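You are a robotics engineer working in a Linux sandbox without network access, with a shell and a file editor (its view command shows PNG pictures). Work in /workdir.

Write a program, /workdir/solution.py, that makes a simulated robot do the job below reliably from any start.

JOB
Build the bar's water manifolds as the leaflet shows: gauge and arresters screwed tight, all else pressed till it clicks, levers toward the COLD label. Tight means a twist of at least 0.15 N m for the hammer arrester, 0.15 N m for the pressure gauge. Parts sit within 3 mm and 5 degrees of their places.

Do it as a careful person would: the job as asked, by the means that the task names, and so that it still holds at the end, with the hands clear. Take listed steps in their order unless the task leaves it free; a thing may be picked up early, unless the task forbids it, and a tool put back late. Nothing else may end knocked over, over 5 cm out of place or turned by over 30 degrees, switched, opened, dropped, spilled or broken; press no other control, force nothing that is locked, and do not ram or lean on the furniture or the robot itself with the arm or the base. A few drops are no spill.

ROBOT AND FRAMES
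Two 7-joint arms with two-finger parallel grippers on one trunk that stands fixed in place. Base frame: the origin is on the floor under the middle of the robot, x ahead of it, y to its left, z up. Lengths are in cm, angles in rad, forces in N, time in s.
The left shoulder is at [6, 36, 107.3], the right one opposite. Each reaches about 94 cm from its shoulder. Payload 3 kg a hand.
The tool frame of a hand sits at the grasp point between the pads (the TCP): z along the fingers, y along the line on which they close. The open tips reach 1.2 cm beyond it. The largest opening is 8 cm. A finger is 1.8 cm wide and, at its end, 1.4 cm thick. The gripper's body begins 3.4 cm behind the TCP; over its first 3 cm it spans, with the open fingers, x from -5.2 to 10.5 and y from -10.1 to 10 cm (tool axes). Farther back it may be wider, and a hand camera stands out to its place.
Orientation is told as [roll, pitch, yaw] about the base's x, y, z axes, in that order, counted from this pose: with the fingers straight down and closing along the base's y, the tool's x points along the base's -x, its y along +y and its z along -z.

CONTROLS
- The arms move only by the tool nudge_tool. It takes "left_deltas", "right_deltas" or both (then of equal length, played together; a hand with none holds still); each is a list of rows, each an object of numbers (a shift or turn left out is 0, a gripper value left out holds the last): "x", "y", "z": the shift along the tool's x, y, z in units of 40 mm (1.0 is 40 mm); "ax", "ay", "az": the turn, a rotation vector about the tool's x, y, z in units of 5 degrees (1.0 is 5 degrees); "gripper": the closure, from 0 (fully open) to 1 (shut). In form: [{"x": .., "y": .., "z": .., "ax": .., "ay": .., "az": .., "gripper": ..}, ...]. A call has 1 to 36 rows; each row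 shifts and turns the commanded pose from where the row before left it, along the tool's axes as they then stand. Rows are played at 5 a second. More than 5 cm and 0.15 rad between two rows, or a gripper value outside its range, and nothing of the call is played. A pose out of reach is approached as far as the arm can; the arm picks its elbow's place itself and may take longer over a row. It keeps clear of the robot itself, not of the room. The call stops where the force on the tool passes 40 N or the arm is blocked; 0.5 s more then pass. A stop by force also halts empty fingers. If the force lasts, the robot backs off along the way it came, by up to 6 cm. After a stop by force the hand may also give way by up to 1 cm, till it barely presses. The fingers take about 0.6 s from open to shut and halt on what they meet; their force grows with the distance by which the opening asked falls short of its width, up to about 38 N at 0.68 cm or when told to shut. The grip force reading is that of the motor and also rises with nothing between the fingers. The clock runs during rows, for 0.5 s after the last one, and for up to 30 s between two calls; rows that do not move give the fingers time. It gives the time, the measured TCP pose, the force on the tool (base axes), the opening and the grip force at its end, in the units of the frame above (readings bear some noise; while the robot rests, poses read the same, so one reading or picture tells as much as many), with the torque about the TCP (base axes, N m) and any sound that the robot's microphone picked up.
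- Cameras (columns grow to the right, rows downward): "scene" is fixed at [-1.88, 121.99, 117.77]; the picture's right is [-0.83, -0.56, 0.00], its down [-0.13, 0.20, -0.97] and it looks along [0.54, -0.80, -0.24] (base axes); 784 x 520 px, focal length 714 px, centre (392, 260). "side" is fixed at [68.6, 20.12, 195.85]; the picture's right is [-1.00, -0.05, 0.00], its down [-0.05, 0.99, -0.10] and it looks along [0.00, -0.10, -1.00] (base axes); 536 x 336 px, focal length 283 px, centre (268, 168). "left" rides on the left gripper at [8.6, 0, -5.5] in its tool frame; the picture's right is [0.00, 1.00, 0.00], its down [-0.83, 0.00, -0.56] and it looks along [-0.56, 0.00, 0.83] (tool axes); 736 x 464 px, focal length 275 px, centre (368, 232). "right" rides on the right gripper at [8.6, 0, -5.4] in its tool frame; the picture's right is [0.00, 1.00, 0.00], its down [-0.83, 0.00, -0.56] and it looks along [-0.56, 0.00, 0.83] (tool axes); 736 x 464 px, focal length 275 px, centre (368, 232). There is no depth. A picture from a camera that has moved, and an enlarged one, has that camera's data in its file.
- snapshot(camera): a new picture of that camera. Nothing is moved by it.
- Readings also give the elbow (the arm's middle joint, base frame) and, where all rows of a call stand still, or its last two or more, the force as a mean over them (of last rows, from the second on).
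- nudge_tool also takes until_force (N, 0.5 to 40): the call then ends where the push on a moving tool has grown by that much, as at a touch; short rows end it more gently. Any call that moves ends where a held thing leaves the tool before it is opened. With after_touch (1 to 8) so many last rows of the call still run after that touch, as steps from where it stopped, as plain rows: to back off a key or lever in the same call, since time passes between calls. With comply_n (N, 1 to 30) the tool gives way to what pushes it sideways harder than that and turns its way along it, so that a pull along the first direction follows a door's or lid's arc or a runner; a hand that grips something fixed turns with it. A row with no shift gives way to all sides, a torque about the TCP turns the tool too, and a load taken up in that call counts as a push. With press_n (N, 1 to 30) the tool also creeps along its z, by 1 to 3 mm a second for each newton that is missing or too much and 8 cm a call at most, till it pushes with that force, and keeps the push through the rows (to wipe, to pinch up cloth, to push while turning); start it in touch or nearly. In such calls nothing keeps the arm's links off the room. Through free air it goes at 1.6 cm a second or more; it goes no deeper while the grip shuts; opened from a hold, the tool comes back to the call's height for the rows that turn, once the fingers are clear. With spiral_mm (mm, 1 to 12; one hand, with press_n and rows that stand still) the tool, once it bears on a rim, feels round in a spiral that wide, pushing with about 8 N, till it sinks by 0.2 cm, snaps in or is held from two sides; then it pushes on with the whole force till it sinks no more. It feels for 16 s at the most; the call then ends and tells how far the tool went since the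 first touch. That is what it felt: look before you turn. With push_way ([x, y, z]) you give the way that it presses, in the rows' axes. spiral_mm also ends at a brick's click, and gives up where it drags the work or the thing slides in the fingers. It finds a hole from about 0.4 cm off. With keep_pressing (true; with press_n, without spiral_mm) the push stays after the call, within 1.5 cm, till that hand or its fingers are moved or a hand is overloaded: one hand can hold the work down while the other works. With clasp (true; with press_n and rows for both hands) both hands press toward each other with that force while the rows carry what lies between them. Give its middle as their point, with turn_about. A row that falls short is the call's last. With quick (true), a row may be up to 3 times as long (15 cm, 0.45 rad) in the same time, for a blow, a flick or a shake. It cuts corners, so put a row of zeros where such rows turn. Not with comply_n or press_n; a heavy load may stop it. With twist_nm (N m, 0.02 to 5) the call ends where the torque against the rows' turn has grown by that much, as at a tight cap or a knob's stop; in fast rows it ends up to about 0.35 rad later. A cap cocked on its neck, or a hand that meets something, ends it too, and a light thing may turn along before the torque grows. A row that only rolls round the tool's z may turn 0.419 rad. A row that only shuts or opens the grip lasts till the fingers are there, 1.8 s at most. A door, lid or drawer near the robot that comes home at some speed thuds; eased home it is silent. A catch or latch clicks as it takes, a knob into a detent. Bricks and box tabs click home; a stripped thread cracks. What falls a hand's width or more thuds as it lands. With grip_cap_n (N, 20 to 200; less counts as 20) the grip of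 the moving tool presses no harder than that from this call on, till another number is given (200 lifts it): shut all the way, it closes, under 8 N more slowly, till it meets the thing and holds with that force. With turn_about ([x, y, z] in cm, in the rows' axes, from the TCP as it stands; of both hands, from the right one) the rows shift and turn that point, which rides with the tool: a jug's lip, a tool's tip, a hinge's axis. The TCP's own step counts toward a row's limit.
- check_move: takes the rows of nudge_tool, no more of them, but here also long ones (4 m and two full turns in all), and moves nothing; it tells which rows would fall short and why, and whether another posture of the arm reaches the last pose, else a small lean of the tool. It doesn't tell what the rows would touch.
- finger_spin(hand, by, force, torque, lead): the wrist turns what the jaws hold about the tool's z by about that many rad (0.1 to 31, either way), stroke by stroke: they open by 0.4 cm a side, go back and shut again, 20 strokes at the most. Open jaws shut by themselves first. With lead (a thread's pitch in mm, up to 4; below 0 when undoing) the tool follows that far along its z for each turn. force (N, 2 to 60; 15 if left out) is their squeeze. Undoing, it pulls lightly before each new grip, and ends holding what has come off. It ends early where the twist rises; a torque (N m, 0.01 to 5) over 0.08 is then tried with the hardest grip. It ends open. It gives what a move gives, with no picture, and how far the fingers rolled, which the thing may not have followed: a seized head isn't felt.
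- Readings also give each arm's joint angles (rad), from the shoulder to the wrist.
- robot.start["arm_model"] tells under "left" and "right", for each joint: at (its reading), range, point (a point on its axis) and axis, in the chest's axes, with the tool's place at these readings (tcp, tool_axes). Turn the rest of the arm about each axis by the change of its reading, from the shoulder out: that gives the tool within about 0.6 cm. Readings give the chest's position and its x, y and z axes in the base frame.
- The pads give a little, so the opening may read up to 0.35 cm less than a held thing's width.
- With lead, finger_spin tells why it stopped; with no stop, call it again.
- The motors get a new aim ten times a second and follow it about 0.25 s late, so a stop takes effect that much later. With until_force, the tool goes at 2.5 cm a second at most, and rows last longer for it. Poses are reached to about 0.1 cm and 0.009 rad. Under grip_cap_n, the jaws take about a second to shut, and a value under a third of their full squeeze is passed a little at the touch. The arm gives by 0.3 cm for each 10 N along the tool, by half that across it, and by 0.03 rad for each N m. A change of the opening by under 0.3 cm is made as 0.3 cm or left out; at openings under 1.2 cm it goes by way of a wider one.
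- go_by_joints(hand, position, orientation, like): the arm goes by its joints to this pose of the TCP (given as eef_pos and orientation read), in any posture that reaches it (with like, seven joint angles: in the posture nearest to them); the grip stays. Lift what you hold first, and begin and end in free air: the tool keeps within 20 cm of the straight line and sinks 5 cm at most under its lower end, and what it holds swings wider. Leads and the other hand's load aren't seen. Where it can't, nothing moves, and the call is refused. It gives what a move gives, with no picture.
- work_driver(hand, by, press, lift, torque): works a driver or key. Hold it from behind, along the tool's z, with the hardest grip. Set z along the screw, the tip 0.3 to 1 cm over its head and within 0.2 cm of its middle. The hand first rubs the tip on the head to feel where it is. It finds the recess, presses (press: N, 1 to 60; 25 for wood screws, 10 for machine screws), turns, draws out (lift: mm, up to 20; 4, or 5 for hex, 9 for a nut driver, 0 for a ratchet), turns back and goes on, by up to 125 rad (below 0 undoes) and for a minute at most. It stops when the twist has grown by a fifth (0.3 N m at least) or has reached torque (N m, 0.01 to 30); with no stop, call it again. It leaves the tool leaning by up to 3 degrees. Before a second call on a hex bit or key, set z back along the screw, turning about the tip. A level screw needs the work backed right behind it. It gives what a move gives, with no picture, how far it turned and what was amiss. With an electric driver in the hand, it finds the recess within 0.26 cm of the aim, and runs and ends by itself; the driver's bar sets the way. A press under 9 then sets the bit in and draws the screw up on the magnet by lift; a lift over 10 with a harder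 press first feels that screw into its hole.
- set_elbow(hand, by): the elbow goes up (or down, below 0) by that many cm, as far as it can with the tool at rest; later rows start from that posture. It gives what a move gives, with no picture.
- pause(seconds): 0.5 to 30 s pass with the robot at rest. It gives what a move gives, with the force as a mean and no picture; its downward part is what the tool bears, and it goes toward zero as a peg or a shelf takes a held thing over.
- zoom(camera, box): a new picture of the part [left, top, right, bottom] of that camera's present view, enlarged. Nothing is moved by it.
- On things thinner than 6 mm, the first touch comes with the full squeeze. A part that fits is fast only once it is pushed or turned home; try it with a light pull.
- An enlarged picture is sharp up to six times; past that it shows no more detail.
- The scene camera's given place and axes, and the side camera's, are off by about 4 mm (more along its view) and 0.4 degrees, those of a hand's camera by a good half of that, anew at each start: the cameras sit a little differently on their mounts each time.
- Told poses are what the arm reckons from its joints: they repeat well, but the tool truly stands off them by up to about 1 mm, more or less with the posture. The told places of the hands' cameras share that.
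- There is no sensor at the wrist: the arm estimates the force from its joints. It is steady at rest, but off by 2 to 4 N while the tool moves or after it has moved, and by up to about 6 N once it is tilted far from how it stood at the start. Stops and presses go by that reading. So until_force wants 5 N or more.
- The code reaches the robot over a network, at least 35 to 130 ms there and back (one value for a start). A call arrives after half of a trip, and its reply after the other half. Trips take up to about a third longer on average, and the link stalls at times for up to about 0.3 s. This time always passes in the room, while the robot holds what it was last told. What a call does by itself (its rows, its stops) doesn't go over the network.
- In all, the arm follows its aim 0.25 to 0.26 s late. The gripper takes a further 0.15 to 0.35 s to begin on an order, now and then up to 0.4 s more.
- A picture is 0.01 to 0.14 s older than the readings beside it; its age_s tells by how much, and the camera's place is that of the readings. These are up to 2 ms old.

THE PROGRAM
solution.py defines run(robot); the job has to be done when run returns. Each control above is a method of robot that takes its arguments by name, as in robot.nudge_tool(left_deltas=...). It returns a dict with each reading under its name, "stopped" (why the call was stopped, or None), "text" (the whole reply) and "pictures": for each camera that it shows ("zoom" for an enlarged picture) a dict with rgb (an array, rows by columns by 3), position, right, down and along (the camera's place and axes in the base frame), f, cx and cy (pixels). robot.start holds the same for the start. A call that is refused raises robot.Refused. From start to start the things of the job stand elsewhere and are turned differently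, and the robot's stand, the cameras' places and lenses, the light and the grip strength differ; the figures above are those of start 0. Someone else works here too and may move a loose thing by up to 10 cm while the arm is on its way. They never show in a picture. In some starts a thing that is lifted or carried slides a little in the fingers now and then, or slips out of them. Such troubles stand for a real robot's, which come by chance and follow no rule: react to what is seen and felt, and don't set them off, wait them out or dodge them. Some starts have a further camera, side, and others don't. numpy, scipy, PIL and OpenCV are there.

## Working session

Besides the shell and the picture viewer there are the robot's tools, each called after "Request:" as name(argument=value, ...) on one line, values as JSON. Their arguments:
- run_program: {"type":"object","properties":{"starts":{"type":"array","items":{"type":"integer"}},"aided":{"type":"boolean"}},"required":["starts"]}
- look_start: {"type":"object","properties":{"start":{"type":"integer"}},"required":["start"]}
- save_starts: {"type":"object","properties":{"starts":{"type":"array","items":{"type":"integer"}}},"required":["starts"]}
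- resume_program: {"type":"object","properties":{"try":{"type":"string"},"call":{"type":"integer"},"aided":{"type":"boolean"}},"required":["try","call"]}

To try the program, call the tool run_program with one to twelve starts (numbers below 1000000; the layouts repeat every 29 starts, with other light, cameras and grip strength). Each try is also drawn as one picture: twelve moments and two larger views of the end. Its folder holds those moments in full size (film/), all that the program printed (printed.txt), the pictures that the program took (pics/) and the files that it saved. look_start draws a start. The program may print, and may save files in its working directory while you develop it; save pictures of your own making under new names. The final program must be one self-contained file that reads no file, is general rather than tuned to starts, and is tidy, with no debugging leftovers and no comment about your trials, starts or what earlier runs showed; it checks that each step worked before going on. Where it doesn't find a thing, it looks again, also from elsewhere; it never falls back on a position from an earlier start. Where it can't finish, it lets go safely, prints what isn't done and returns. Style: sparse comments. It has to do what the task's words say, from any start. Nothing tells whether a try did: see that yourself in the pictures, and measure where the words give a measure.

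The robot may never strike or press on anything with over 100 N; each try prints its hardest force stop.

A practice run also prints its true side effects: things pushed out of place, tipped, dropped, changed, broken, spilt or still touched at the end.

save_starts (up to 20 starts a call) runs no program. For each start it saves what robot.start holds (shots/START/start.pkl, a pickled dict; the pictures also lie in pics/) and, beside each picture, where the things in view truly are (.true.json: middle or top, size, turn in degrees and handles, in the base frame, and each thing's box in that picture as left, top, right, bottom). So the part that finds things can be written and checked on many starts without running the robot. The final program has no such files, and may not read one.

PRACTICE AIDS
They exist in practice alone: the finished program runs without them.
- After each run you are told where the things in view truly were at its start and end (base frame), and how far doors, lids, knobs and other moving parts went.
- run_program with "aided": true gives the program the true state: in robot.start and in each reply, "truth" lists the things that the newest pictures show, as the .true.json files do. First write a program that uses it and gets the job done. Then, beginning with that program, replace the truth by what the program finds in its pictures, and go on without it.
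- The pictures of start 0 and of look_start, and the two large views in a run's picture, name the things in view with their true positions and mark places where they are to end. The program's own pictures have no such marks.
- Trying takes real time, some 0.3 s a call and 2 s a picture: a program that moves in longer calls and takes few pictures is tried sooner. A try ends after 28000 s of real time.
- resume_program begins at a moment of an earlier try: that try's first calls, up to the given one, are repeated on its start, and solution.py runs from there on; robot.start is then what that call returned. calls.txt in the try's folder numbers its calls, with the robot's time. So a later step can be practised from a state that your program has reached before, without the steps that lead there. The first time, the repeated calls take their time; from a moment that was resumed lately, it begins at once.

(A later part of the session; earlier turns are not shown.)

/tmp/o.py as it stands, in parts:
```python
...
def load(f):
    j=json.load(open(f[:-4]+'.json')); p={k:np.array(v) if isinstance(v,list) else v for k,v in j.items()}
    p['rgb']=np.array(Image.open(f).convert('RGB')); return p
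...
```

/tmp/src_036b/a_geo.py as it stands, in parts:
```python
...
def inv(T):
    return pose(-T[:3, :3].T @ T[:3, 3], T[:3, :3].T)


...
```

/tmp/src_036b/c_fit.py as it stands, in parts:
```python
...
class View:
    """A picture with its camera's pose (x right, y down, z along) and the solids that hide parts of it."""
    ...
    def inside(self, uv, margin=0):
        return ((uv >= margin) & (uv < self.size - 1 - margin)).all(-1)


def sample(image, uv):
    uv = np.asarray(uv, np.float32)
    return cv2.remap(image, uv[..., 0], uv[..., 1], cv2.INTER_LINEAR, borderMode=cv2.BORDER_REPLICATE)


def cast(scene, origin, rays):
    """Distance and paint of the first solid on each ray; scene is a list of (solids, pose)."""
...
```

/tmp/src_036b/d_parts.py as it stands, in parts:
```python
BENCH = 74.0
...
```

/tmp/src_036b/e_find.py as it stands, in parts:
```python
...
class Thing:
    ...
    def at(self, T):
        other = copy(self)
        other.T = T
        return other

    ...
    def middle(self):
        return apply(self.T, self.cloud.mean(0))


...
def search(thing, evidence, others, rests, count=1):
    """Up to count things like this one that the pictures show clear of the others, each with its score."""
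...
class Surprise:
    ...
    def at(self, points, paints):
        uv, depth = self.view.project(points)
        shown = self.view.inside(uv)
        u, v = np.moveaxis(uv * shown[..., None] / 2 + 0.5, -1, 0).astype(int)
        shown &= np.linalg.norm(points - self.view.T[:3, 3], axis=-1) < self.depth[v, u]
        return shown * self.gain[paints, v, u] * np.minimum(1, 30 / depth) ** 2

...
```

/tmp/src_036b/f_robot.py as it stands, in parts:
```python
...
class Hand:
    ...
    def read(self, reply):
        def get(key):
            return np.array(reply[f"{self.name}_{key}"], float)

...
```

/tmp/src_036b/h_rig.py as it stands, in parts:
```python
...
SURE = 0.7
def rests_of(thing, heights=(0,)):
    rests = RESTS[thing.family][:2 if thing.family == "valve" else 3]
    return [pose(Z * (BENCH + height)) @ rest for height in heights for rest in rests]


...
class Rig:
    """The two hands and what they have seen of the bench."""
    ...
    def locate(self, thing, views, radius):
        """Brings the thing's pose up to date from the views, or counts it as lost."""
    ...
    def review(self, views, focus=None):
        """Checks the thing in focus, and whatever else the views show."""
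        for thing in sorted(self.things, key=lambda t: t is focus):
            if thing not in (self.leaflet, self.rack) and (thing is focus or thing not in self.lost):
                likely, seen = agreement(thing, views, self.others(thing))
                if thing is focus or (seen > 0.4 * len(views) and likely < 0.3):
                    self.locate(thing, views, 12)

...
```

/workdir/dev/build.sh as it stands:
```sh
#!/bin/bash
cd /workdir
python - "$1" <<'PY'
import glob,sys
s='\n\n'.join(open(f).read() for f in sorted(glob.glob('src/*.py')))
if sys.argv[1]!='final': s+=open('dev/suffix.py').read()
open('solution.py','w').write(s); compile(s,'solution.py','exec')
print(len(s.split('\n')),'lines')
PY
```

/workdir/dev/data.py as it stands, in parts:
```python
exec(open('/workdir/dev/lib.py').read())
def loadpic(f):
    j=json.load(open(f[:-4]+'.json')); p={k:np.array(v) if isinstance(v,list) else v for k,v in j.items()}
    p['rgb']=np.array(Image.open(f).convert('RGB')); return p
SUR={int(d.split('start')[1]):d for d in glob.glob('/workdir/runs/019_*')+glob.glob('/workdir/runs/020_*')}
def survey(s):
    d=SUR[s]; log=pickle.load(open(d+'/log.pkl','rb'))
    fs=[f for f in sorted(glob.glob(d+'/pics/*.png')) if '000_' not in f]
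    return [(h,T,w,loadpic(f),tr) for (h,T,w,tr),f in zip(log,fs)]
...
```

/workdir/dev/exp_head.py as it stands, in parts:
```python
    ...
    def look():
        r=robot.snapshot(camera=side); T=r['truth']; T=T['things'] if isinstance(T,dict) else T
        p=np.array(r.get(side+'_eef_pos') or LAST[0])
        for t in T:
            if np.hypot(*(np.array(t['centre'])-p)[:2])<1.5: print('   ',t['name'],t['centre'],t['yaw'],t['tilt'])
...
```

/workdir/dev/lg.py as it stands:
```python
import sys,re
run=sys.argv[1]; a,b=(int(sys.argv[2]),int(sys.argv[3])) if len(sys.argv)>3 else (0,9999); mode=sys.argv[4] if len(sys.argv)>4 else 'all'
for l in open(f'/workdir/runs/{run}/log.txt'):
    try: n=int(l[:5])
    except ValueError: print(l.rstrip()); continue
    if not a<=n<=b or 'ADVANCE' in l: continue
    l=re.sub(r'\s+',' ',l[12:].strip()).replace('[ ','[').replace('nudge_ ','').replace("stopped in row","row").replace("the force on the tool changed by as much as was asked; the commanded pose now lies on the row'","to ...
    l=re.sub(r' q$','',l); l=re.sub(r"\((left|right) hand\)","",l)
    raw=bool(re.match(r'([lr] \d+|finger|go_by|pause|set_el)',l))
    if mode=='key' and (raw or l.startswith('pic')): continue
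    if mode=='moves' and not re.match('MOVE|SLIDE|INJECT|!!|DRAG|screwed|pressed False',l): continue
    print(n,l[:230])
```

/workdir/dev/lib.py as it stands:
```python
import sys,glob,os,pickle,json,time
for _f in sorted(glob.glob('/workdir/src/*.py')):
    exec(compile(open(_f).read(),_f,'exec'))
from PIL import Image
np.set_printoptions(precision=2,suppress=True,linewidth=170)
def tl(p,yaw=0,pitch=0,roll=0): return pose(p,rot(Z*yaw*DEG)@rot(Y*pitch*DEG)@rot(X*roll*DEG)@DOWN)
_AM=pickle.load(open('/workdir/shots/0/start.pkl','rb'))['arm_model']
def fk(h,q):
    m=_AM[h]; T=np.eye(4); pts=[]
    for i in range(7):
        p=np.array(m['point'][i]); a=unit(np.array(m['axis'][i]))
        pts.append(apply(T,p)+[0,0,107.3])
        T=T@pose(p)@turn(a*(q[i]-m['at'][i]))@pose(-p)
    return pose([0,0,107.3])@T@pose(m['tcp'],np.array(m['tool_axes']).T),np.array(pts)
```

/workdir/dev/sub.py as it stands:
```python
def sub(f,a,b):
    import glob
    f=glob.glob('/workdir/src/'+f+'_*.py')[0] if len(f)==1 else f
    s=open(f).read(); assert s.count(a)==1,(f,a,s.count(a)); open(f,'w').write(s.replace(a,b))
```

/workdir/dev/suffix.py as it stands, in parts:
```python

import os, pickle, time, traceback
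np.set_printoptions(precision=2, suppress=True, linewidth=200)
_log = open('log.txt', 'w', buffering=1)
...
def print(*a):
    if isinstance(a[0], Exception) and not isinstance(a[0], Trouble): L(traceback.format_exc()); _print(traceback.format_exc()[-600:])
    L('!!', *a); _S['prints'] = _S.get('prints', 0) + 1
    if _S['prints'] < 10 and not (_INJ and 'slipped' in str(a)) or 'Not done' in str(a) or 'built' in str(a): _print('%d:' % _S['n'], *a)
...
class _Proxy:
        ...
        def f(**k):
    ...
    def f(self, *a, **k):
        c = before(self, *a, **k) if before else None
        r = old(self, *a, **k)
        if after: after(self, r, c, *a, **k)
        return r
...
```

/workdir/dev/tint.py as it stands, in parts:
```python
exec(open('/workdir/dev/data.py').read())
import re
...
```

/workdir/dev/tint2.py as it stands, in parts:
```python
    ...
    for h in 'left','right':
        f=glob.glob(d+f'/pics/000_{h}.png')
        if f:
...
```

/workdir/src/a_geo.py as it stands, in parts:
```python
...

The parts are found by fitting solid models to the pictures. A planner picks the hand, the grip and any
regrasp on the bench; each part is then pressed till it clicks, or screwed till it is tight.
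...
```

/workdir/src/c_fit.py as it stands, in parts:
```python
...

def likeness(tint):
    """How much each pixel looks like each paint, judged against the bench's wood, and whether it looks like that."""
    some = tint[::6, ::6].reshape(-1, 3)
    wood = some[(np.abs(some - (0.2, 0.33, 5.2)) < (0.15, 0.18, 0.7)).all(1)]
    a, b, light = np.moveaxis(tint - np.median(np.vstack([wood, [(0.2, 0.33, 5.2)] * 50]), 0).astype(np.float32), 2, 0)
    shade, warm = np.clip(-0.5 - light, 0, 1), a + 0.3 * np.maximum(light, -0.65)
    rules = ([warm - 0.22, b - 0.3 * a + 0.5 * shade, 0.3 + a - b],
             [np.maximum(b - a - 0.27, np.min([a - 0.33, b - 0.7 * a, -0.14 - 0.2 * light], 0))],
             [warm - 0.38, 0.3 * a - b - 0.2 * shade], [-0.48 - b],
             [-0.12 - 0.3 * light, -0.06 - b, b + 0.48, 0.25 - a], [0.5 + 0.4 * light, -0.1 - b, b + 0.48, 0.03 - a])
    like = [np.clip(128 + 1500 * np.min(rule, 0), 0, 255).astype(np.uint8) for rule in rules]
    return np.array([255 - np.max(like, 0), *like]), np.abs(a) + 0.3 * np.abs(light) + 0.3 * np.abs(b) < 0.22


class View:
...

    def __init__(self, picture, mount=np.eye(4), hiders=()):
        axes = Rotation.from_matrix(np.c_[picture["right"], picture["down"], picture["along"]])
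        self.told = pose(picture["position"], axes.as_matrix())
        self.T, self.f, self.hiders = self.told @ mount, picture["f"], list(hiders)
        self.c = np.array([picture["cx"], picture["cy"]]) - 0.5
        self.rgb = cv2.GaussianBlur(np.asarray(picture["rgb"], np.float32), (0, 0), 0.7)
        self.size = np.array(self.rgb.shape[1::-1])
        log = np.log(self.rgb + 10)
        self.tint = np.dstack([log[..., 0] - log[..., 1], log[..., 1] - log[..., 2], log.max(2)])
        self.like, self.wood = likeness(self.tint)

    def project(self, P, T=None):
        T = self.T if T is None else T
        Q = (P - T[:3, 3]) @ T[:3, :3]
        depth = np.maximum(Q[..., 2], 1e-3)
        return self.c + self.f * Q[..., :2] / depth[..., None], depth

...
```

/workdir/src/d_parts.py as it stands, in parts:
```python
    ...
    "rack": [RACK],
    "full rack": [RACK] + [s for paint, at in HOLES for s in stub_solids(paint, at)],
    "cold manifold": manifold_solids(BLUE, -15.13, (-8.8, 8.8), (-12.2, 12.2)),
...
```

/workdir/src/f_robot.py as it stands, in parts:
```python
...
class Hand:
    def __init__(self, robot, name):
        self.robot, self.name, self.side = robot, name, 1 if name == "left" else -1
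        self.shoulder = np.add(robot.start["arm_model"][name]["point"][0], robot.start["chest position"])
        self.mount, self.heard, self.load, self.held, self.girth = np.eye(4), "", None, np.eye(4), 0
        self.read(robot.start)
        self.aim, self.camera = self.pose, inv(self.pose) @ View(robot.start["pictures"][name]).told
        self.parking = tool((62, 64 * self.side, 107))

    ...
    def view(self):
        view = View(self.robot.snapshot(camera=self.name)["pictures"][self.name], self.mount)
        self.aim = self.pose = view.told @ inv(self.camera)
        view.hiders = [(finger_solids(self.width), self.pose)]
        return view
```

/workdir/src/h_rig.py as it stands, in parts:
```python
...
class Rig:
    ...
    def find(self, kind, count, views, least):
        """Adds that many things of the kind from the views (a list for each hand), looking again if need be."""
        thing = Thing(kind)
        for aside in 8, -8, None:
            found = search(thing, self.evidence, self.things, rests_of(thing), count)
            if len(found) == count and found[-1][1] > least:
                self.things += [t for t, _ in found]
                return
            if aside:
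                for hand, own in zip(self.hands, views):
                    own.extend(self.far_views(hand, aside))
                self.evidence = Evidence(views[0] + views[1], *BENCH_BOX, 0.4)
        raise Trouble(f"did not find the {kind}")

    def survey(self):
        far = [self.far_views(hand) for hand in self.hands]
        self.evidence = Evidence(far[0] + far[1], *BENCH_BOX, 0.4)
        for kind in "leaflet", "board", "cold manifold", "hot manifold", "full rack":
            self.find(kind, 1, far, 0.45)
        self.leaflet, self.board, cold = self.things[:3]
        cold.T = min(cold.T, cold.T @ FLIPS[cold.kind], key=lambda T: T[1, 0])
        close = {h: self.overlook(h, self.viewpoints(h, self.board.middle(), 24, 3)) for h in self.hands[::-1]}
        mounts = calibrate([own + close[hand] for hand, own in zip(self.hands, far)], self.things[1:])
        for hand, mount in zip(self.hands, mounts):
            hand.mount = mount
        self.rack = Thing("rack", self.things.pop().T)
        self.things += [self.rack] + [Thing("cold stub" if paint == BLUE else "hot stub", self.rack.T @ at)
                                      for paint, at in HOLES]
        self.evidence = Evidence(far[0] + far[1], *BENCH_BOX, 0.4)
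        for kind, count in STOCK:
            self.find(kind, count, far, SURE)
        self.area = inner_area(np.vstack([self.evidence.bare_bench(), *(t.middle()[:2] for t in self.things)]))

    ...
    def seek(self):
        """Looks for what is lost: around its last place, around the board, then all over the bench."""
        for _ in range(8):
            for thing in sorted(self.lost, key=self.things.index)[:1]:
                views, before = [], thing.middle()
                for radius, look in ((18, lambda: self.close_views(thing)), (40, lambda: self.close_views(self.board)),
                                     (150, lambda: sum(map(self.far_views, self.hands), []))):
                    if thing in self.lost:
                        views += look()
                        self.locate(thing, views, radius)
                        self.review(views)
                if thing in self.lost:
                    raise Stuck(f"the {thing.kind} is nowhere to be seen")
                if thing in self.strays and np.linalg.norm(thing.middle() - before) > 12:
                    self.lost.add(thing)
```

```bash
cd /workdir && cat > dev/t_surv.py <<'E'
# usage: t_surv.py cast(a,b,light | 0) GLOB...   replays the survey on recorded pictures
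import sys,re; _a=sys.argv[1:]; sys.argv=sys.argv[:1]
exec(open('/workdir/dev/data.py').read().replace("'/workdir/dev/lib.py').read()","'/workdir/dev/lib.py').read().replace('/workdir/src',os.environ.get('SRC','/workdir/src'))").replace('exec(','import os\nexec(',1))
cast_=np.array(eval(_a[0]),float)*np.ones(3); G=np.exp([cast_[0]+cast_[2],cast_[2],cast_[2]-cast_[1]])
def lp(f):
    p=loadpic(f); p['rgb']=np.clip(p['rgb']*G,0,255).astype(np.uint8); return p
S0=pickle.load(open('/workdir/shots/0/start.pkl','rb'))
_settle=settle; SC=[]
def settle(*a,**k): r=_settle(*a,**k); SC.append(r[1]); return r
class R:
    def __init__(s,d):
        s.fs=sorted(glob.glob(d+'/pics/*.png')); s.q={h:[f for f in s.fs if '/000_' not in f][:14] for h in ('left','right')}
        s.q={h:[f for f in v if h in f] for h,v in s.q.items()}
        st=pickle.load(open('/workdir/shots/%d/start.pkl'%(int(d.split('start')[-1])%29),'rb'))
        s.start={**st,'pictures':{h:lp(d+f'/pics/000_{h}.png') for h in ('left','right')}}
    def snapshot(s,camera): return {'pictures':{camera:lp(s.q[camera].pop(0))}}
ALL={}
for d in sorted(sum((glob.glob('/workdir/runs/'+g) for g in _a[1:]),[])):
    r=R(d); rig=Rig(r); out=[]
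    for h in rig.hands: h.camera=pickle.load(open(d+'/'+sorted(f for f in os.listdir(d) if f.startswith('state_'))[0],'rb'))['hands'][h.side<0][1]; h.width=8
    rig.travel=lambda *a:None; rig.viewpoints=lambda h,*a:[0]*len(r.q[h.name])
    def find(kind,count,views,least,old=rig.find):
        SC.clear()
        try: old(kind,count,views,least)
        finally:
            s=sorted(SC,reverse=True)+[0]*4; ALL.setdefault(kind,[]).append((s[count-1],s[count])); out.append('%.2f/%.2f'%(s[count-1],s[count]))
    rig.find=find
    try: rig.survey()
    except Exception as e: out.append(repr(e))
    old=pickle.load(open(d+'/found.pkl','rb'))[0]
    off=[(t.kind,round(min(np.linalg.norm(t.middle()-t.at(T).middle()) for k,T in old if k==t.kind),1)) for t in rig.things if t.kind!='full rack']
    if os.environ.get('V') or [o for o in off if o[1]>.4] or len(out)!=9: print(d[14:],*out,[o for o in off if o[1]>.4],flush=True)
for k,v in ALL.items(): v=np.array(v); print('%-14s mean %.3f min %.2f | runner-up mean %.2f max %.2f'%(k,v[:,0].mean(),v[:,0].min(),v[:,1].mean(),v[:,1].max()))
E
python - <<'E'
exec(open('/workdir/dev/sub.py').read())
sub('c','''    def __init__(self, picture, mount=np.eye(4), hiders=()):''','''    def __init__(self, picture, mount=np.eye(4), gain=np.ones(3)):''')
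sub('c','''self.T, self.f, self.hiders = self.told @ mount, picture["f"], list(hiders)''','''self.T, self.f, self.hiders = self.told @ mount, picture["f"], []''')
sub('c','''        self.rgb = cv2.GaussianBlur(np.asarray(picture["rgb"], np.float32), (0, 0), 0.7)
''','''        self.rgb = cv2.GaussianBlur(np.minimum(picture["rgb"] * gain, 255 * gain.min()).astype(np.float32), (0, 0), 0.7)
''')
sub('c','''    def project(self, P, T=None):''','''    def balance(self):
        """The gains for red, green and blue that give the bench's wood its plain colour."""
        uv = self.project(np.mgrid[57:85, -55:55, BENCH:BENCH + 1].reshape(3, -1).T)[0]
        colours = sample(self.rgb, uv[None])[0, self.inside(uv)]
        return PLAIN_WOOD / np.median(np.vstack([colours, [PLAIN_WOOD] * 20]), 0)

    def project(self, P, T=None):''')
sub('c','''

def likeness(tint):''','''PLAIN_WOOD = np.array([166.0, 134.0, 94.0])


def likeness(tint):''')
sub('f','''        self.aim, self.camera = self.pose, inv(self.pose) @ View(robot.start["pictures"][name]).told
''','''        first = View(robot.start["pictures"][name])
        self.aim, self.camera, self.gain = self.pose, inv(self.pose) @ first.told, first.balance()
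''')
sub('f','''["pictures"][self.name], self.mount)''','''["pictures"][self.name], self.mount, self.gain)''')
E
grep -n "View(" src/*.py dev/*.py | cut -c1-150 | head -20
(time SRC=/tmp/src_036b python dev/t_surv.py 0 '036_*' '035_*' > /tmp/o1.txt 2>&1 &  python dev/t_surv.py 0 '036_*' '035_*' > /tmp/o2.txt 2>&1; wait); cat /tmp/o1.txt; echo; cat /tmp/o2.txt
```

```text
src/f_robot.py:29:        first = View(robot.start["pictures"][name])
src/f_robot.py:101:        view = View(self.robot.snapshot(camera=self.name)["pictures"][self.name], self.mount, self.gain)
dev/ex.py:47:    r=s.shot(h,box); p=r['pictures']['zoom' if box else h]; return View(p,camT(p))
dev/harvest.py:18:    m,c,_=st['hands'][hand=='right']; p=loadpic(f); v=View(p,m); v.hiders=[(finger_solids(width),v.told@inv(c))]; return v,p
dev/ov.py:12:    p=loadpic(picfile(run,m['pic'])); v=View(p,m['mount']); v.hiders=[(finger_solids(m['width']),m['pose'])]
dev/shape.py:7:    p=load(f'/workdir/runs/{run}/pics/{n}.png'); v=View(p,camT(p)); v.told=v.T.copy(); v.name=n; return v
dev/t_find.py:4:    S=survey(s); V=[View(p,hiders=[(finger_solids(w),T)]) for h,T,w,p,tr in S]
dev/t_hunt.py:9:            mount,cam,_=st['hands'][m[3]=='right']; v=View(loadpic(picfile(run,int(m[2]))),mount)
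dev/tint.py:4:    v=View(p); uv=np.indices(v.size//6).reshape(2,-1).T*6; r=v.rays(uv); e=v.T[:3,3]
leaflet        mean 0.946 min 0.46 | runner-up mean 0.68 max 0.83
board          mean 0.844 min 0.56 | runner-up mean 0.02 max 0.45
cold manifold  mean 0.910 min 0.78 | runner-up mean 0.53 max 0.97
hot manifold   mean 0.978 min 0.78 | runner-up mean 0.61 max 0.76
full rack      mean 0.766 min 0.48 | runner-up mean 0.48 max 0.57
gauge          mean 0.963 min 0.75 | runner-up mean 0.61 max 0.79
arrester       mean 1.100 min 1.01 | runner-up mean 0.54 max 0.86
cold valve     mean 1.036 min 0.90 | runner-up mean 0.60 max 0.67
hot valve      mean 1.050 min 0.94 | runner-up mean 0.58 max 0.67

036_start68 1.03/0.75 0.84/0.00 0.94/0.49 1.04/0.74 0.63/0.47 0.92/0.67 1.07/0.74 1.07/0.60 1.07/0.64 [('leaflet', np.float64(4.9)), ('gauge', np.float64(50.7))]
leaflet        mean 0.974 min 0.85 | runner-up mean 0.70 max 0.82
board          mean 0.839 min 0.56 | runner-up mean 0.02 max 0.46
cold manifold  mean 0.910 min 0.78 | runner-up mean 0.53 max 0.97
hot manifold   mean 0.973 min 0.76 | runner-up mean 0.61 max 0.75
full rack      mean 0.774 min 0.62 | runner-up mean 0.50 max 0.57
gauge          mean 0.970 min 0.91 | runner-up mean 0.63 max 0.80
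arrester       mean 1.093 min 1.01 | runner-up mean 0.53 max 0.74
cold valve     mean 1.037 min 0.87 | runner-up mean 0.60 max 0.66
hot valve      mean 1.048 min 0.91 | runner-up mean 0.59 max 0.66
real	5m45.168s
user	5m38.607s
sys	0m0.965s
```

```bash
cd /workdir && python - <<'E'
exec(open('/workdir/dev/sub.py').read())
sub('h','''                    if thing in self.lost:
                        views += look()
                        self.locate(thing, views, radius)
                        self.review(views)
''','''                    if thing in self.lost:
                        views += look()
                        if views:
                            self.locate(thing, views, radius)
                            self.review(views)
''')
sub('h','''        for aside in 8, -8, None:
            found = search(thing, self.evidence, self.things, rests_of(thing), count)
            if len(found) == count and found[-1][1] > least:
''','''        for aside, allowance in (8, 0), (-8, 0.07), (None, 0.15):
            found = search(thing, self.evidence, self.things, rests_of(thing), count)
            if len(found) == count and found[-1][1] > least - allowance:
''')
sub('h','self.find(kind, count, far, SURE)','self.find(kind, count, far, 0.8)')
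sub('h','self.find(kind, 1, far, 0.45)','self.find(kind, 1, far, 0.5 if kind in ("board", "full rack") else 0.7)')
E
(python dev/t_surv.py '(.35,.3,.1)' '036_start5*' '036_start6[0-3]' > /tmp/o1.txt 2>&1 &  python dev/t_surv.py '(-.3,-.25,.15)' '036_start5*' '036_start6[0-3]' > /tmp/o2.txt 2>&1; wait); cat /tmp/o1.txt; echo; cat /tmp/o2.txt; python dev/lg.py 036_start69 132 166 all | cut -c1-170
```

```text
036_start58 0.85/0.61 0.49/0.41 IndexError('pop from empty list') []
036_start60 0.89/0.73 0.68/0.00 0.64/0.37 IndexError('pop from empty list') []
leaflet        mean 0.964 min 0.85 | runner-up mean 0.69 max 0.84
board          mean 0.696 min 0.49 | runner-up mean 0.13 max 0.41
cold manifold  mean 0.827 min 0.64 | runner-up mean 0.53 max 0.85
hot manifold   mean 0.924 min 0.82 | runner-up mean 0.57 max 0.63
full rack      mean 0.776 min 0.67 | runner-up mean 0.50 max 0.56
gauge          mean 0.927 min 0.82 | runner-up mean 0.44 max 0.62
arrester       mean 1.018 min 0.93 | runner-up mean 0.53 max 0.61
cold valve     mean 0.991 min 0.95 | runner-up mean 0.56 max 0.59
hot valve      mean 0.990 min 0.92 | runner-up mean 0.55 max 0.61

036_start58 0.88/0.65 0.00/0.00 IndexError('pop from empty list') []
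036_start60 0.89/0.74 0.67/0.00 0.62/0.36 IndexError('pop from empty list') []
leaflet        mean 0.970 min 0.88 | runner-up mean 0.70 max 0.83
board          mean 0.624 min 0.00 | runner-up mean 0.00 max 0.00
cold manifold  mean 0.826 min 0.62 | runner-up mean 0.53 max 0.84
hot manifold   mean 0.933 min 0.84 | runner-up mean 0.55 max 0.62
full rack      mean 0.782 min 0.68 | runner-up mean 0.50 max 0.57
gauge          mean 0.937 min 0.86 | runner-up mean 0.59 max 0.63
arrester       mean 1.024 min 0.92 | runner-up mean 0.56 max 0.59
cold valve     mean 1.001 min 0.97 | runner-up mean 0.57 max 0.60
hot valve      mean 0.998 min 0.97 | runner-up mean 0.56 max 0.65
132 r 22 [62.17, -64.01, 107.0] F [1.0, 0.0, -2.2] w 7.99 q [-0.33 0.25 -0.15 1.75 0.04 1.15 -0.5 ]
133 l 26 [59.75, -19.19, 82.83] F [0.3, -1.2, -3.5] w 7.99 q [0.41 0.94 0.44 1.49 -0.12 0.47 -0.72]
134 pic 29 left
134 locate arrester [1.28] [59.78 -19.71 75.28] moved [-0.09 -0.11 0. ] 0.5 TRUE [0.02 0.04 0.02] tilt 90/90
135 l 4 [59.77, -19.15, 81.88] F [-0.3, -0.3, -3.5] w 3.96
136 l 14 {uf: 9} [59.77, -19.2, 75.54] F [0.4, 0.8, -0.2] w 3.96 q [0.43 1.1 0.42 1.42 -0.14 0.39 -0.76]
137 l 1 [59.77, -19.22, 75.59] F [-0.2, 1.5, -1.2] w 2.51
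138 l 1 [59.75, -19.22, 76.38] F [2.9, -2.2, -3.9] w 2.51
139 l 1 [59.75, -19.25, 77.12] F [-1.2, -1.7, -4.5] w 2.51
140 l 31 [76.3, 38.31, 80.07] F [2.4, 0.0, -5.4] w 2.51 q [-0.5 1.18 0.34 1.16 0.78 1.37 0.89]
141 pic 30 left
141 in hand 0.46x67 0.49x58 0.49x60 0.53x61 0.56x59 0.56x55 0.65x58 0.67x60 0.51x68 0.47x62 0.64x61 0.47x62 0.80x51 0.85x58 0.80x48 0.85x58 [0.73 0. -0.19] [-0.08 10.16 0
142 l 3 [75.98, 38.72, 79.55] F [-0.2, 2.0, -4.6] w 2.51
143 pic 31 left
143 in hand 0.81x58 0.86x58 0.88x58 0.88x59 [0.01 -0. -0.01] [0.03 0.01 -0.03] TRUE [0.04 0.39 -0.68] tilt 10/0
144 l 4 {uf: 10} [76.06, 38.55, 78.82] F [-1.4, 1.3, 3.1] w 2.51
145 l 8 {uf: 5} [76.07, 38.57, 78.83] F [1.7, 1.3, -3.6] w 2.51 q STOP row 3 : touchs line, as far along as th
145 lower: height 0.95
145 !! something is in the way under the arrester
146 l 2 [75.94, 38.6, 79.29] F [0.2, 0.1, -4.8] w 2.51
147 pic 32 left
147 in hand 0.88x59 0.85x60 0.84x59 0.89x59 [0.01 -0. -0.01] [-0.06 0.01 0.1 ] TRUE [-0.04 0.44 -0.76] tilt 10/0
148 l 4 {uf: 10} [76.03, 38.66, 78.81] F [-0.8, 0.9, 2.5] w 2.51
149 l 8 {uf: 5} [76.02, 38.66, 78.81] F [0.8, 0.1, -2.3] w 2.51 q STOP row 3 : touchs line, as far along as th
149 lower: height 0.95
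149 !! something is in the way under the arrester
150 l 2 [75.98, 38.66, 79.32] F [3.0, 1.9, -5.6] w 2.51
151 pic 33 left
151 in hand 0.87x60 0.91x60 0.84x58 0.89x58 [0. 0. -0.01] [0.07 0.01 -0.07] TRUE [0.04 0.38 -0.71] tilt 11/0
152 l 4 {uf: 10} [76.03, 38.62, 78.82] F [-0.2, -0.1, 2.7] w 2.51
153 l 8 {uf: 5} [76.04, 38.63, 78.82] F [1.7, 0.6, -3.7] w 2.51 q STOP row 3 : touchs line, as far along as th
153 lower: height 0.96
153 !! something is in the way under the arrester
154 l 2 [76.04, 38.69, 79.29] F [0.8, 1.1, -6.5] w 2.51
155 pic 34 left
155 in hand 0.83x60 0.88x58 0.87x58 0.87x58 [0.01 0. -0.01] [-0.02 0.01 -0.01] TRUE [-0. 0.43 -0.78] tilt 10/1
156 l 4 {uf: 10} [76.05, 38.65, 78.82] F [1.1, 1.1, 2.1] w 2.51
157 l 8 {uf: 5} [76.07, 38.65, 78.82] F [2.3, 1.2, -2.5] w 2.51 q STOP row 3 : touchs line, as far along as th
157 lower: height 0.97
157 !! something is in the way under the arrester
158 l 7 [70.3, 30.55, 79.29] F [1.7, 1.1, -3.4] w 2.51
159 l 14 {uf: 6} [70.32, 30.58, 78.8] F [-0.3, -0.4, -2.0] w 2.51 q [-0.31 1.12 0.28 1.18 0.48 1.52 0.76] STOP row 4 : touchs line, as far along as th
160 l 1 [70.29, 30.48, 78.81] F [0.0, 0.6, -1.7] w 3.99
161 l 3 [70.23, 30.57, 83.25] F [-0.4, 0.6, -4.2] w 3.99
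162 l 36 [75.63, 30.0, 90.61] F [-1.9, -0.9, -2.6] w 7.99 q [-0.5 0.81 0.74 1.53 -0.54 1.05 -2.54]
163 l 3 [75.97, 29.99, 91.05] F [-3.2, -1.7, -1.8] w 7.99
164 pic 35 left
165 l 14 [70.08, 35.96, 91.01] F [-0.6, -1.5, -1.9] w 7.99 q [-0.5 0.53 0.55 1.84 -0.36 0.86 -1.35]
166 pic 36 left
```

```bash
cd /workdir && dev/build.sh && awk 'length>120' src/*.py | head
```

```text
2161 lines
```

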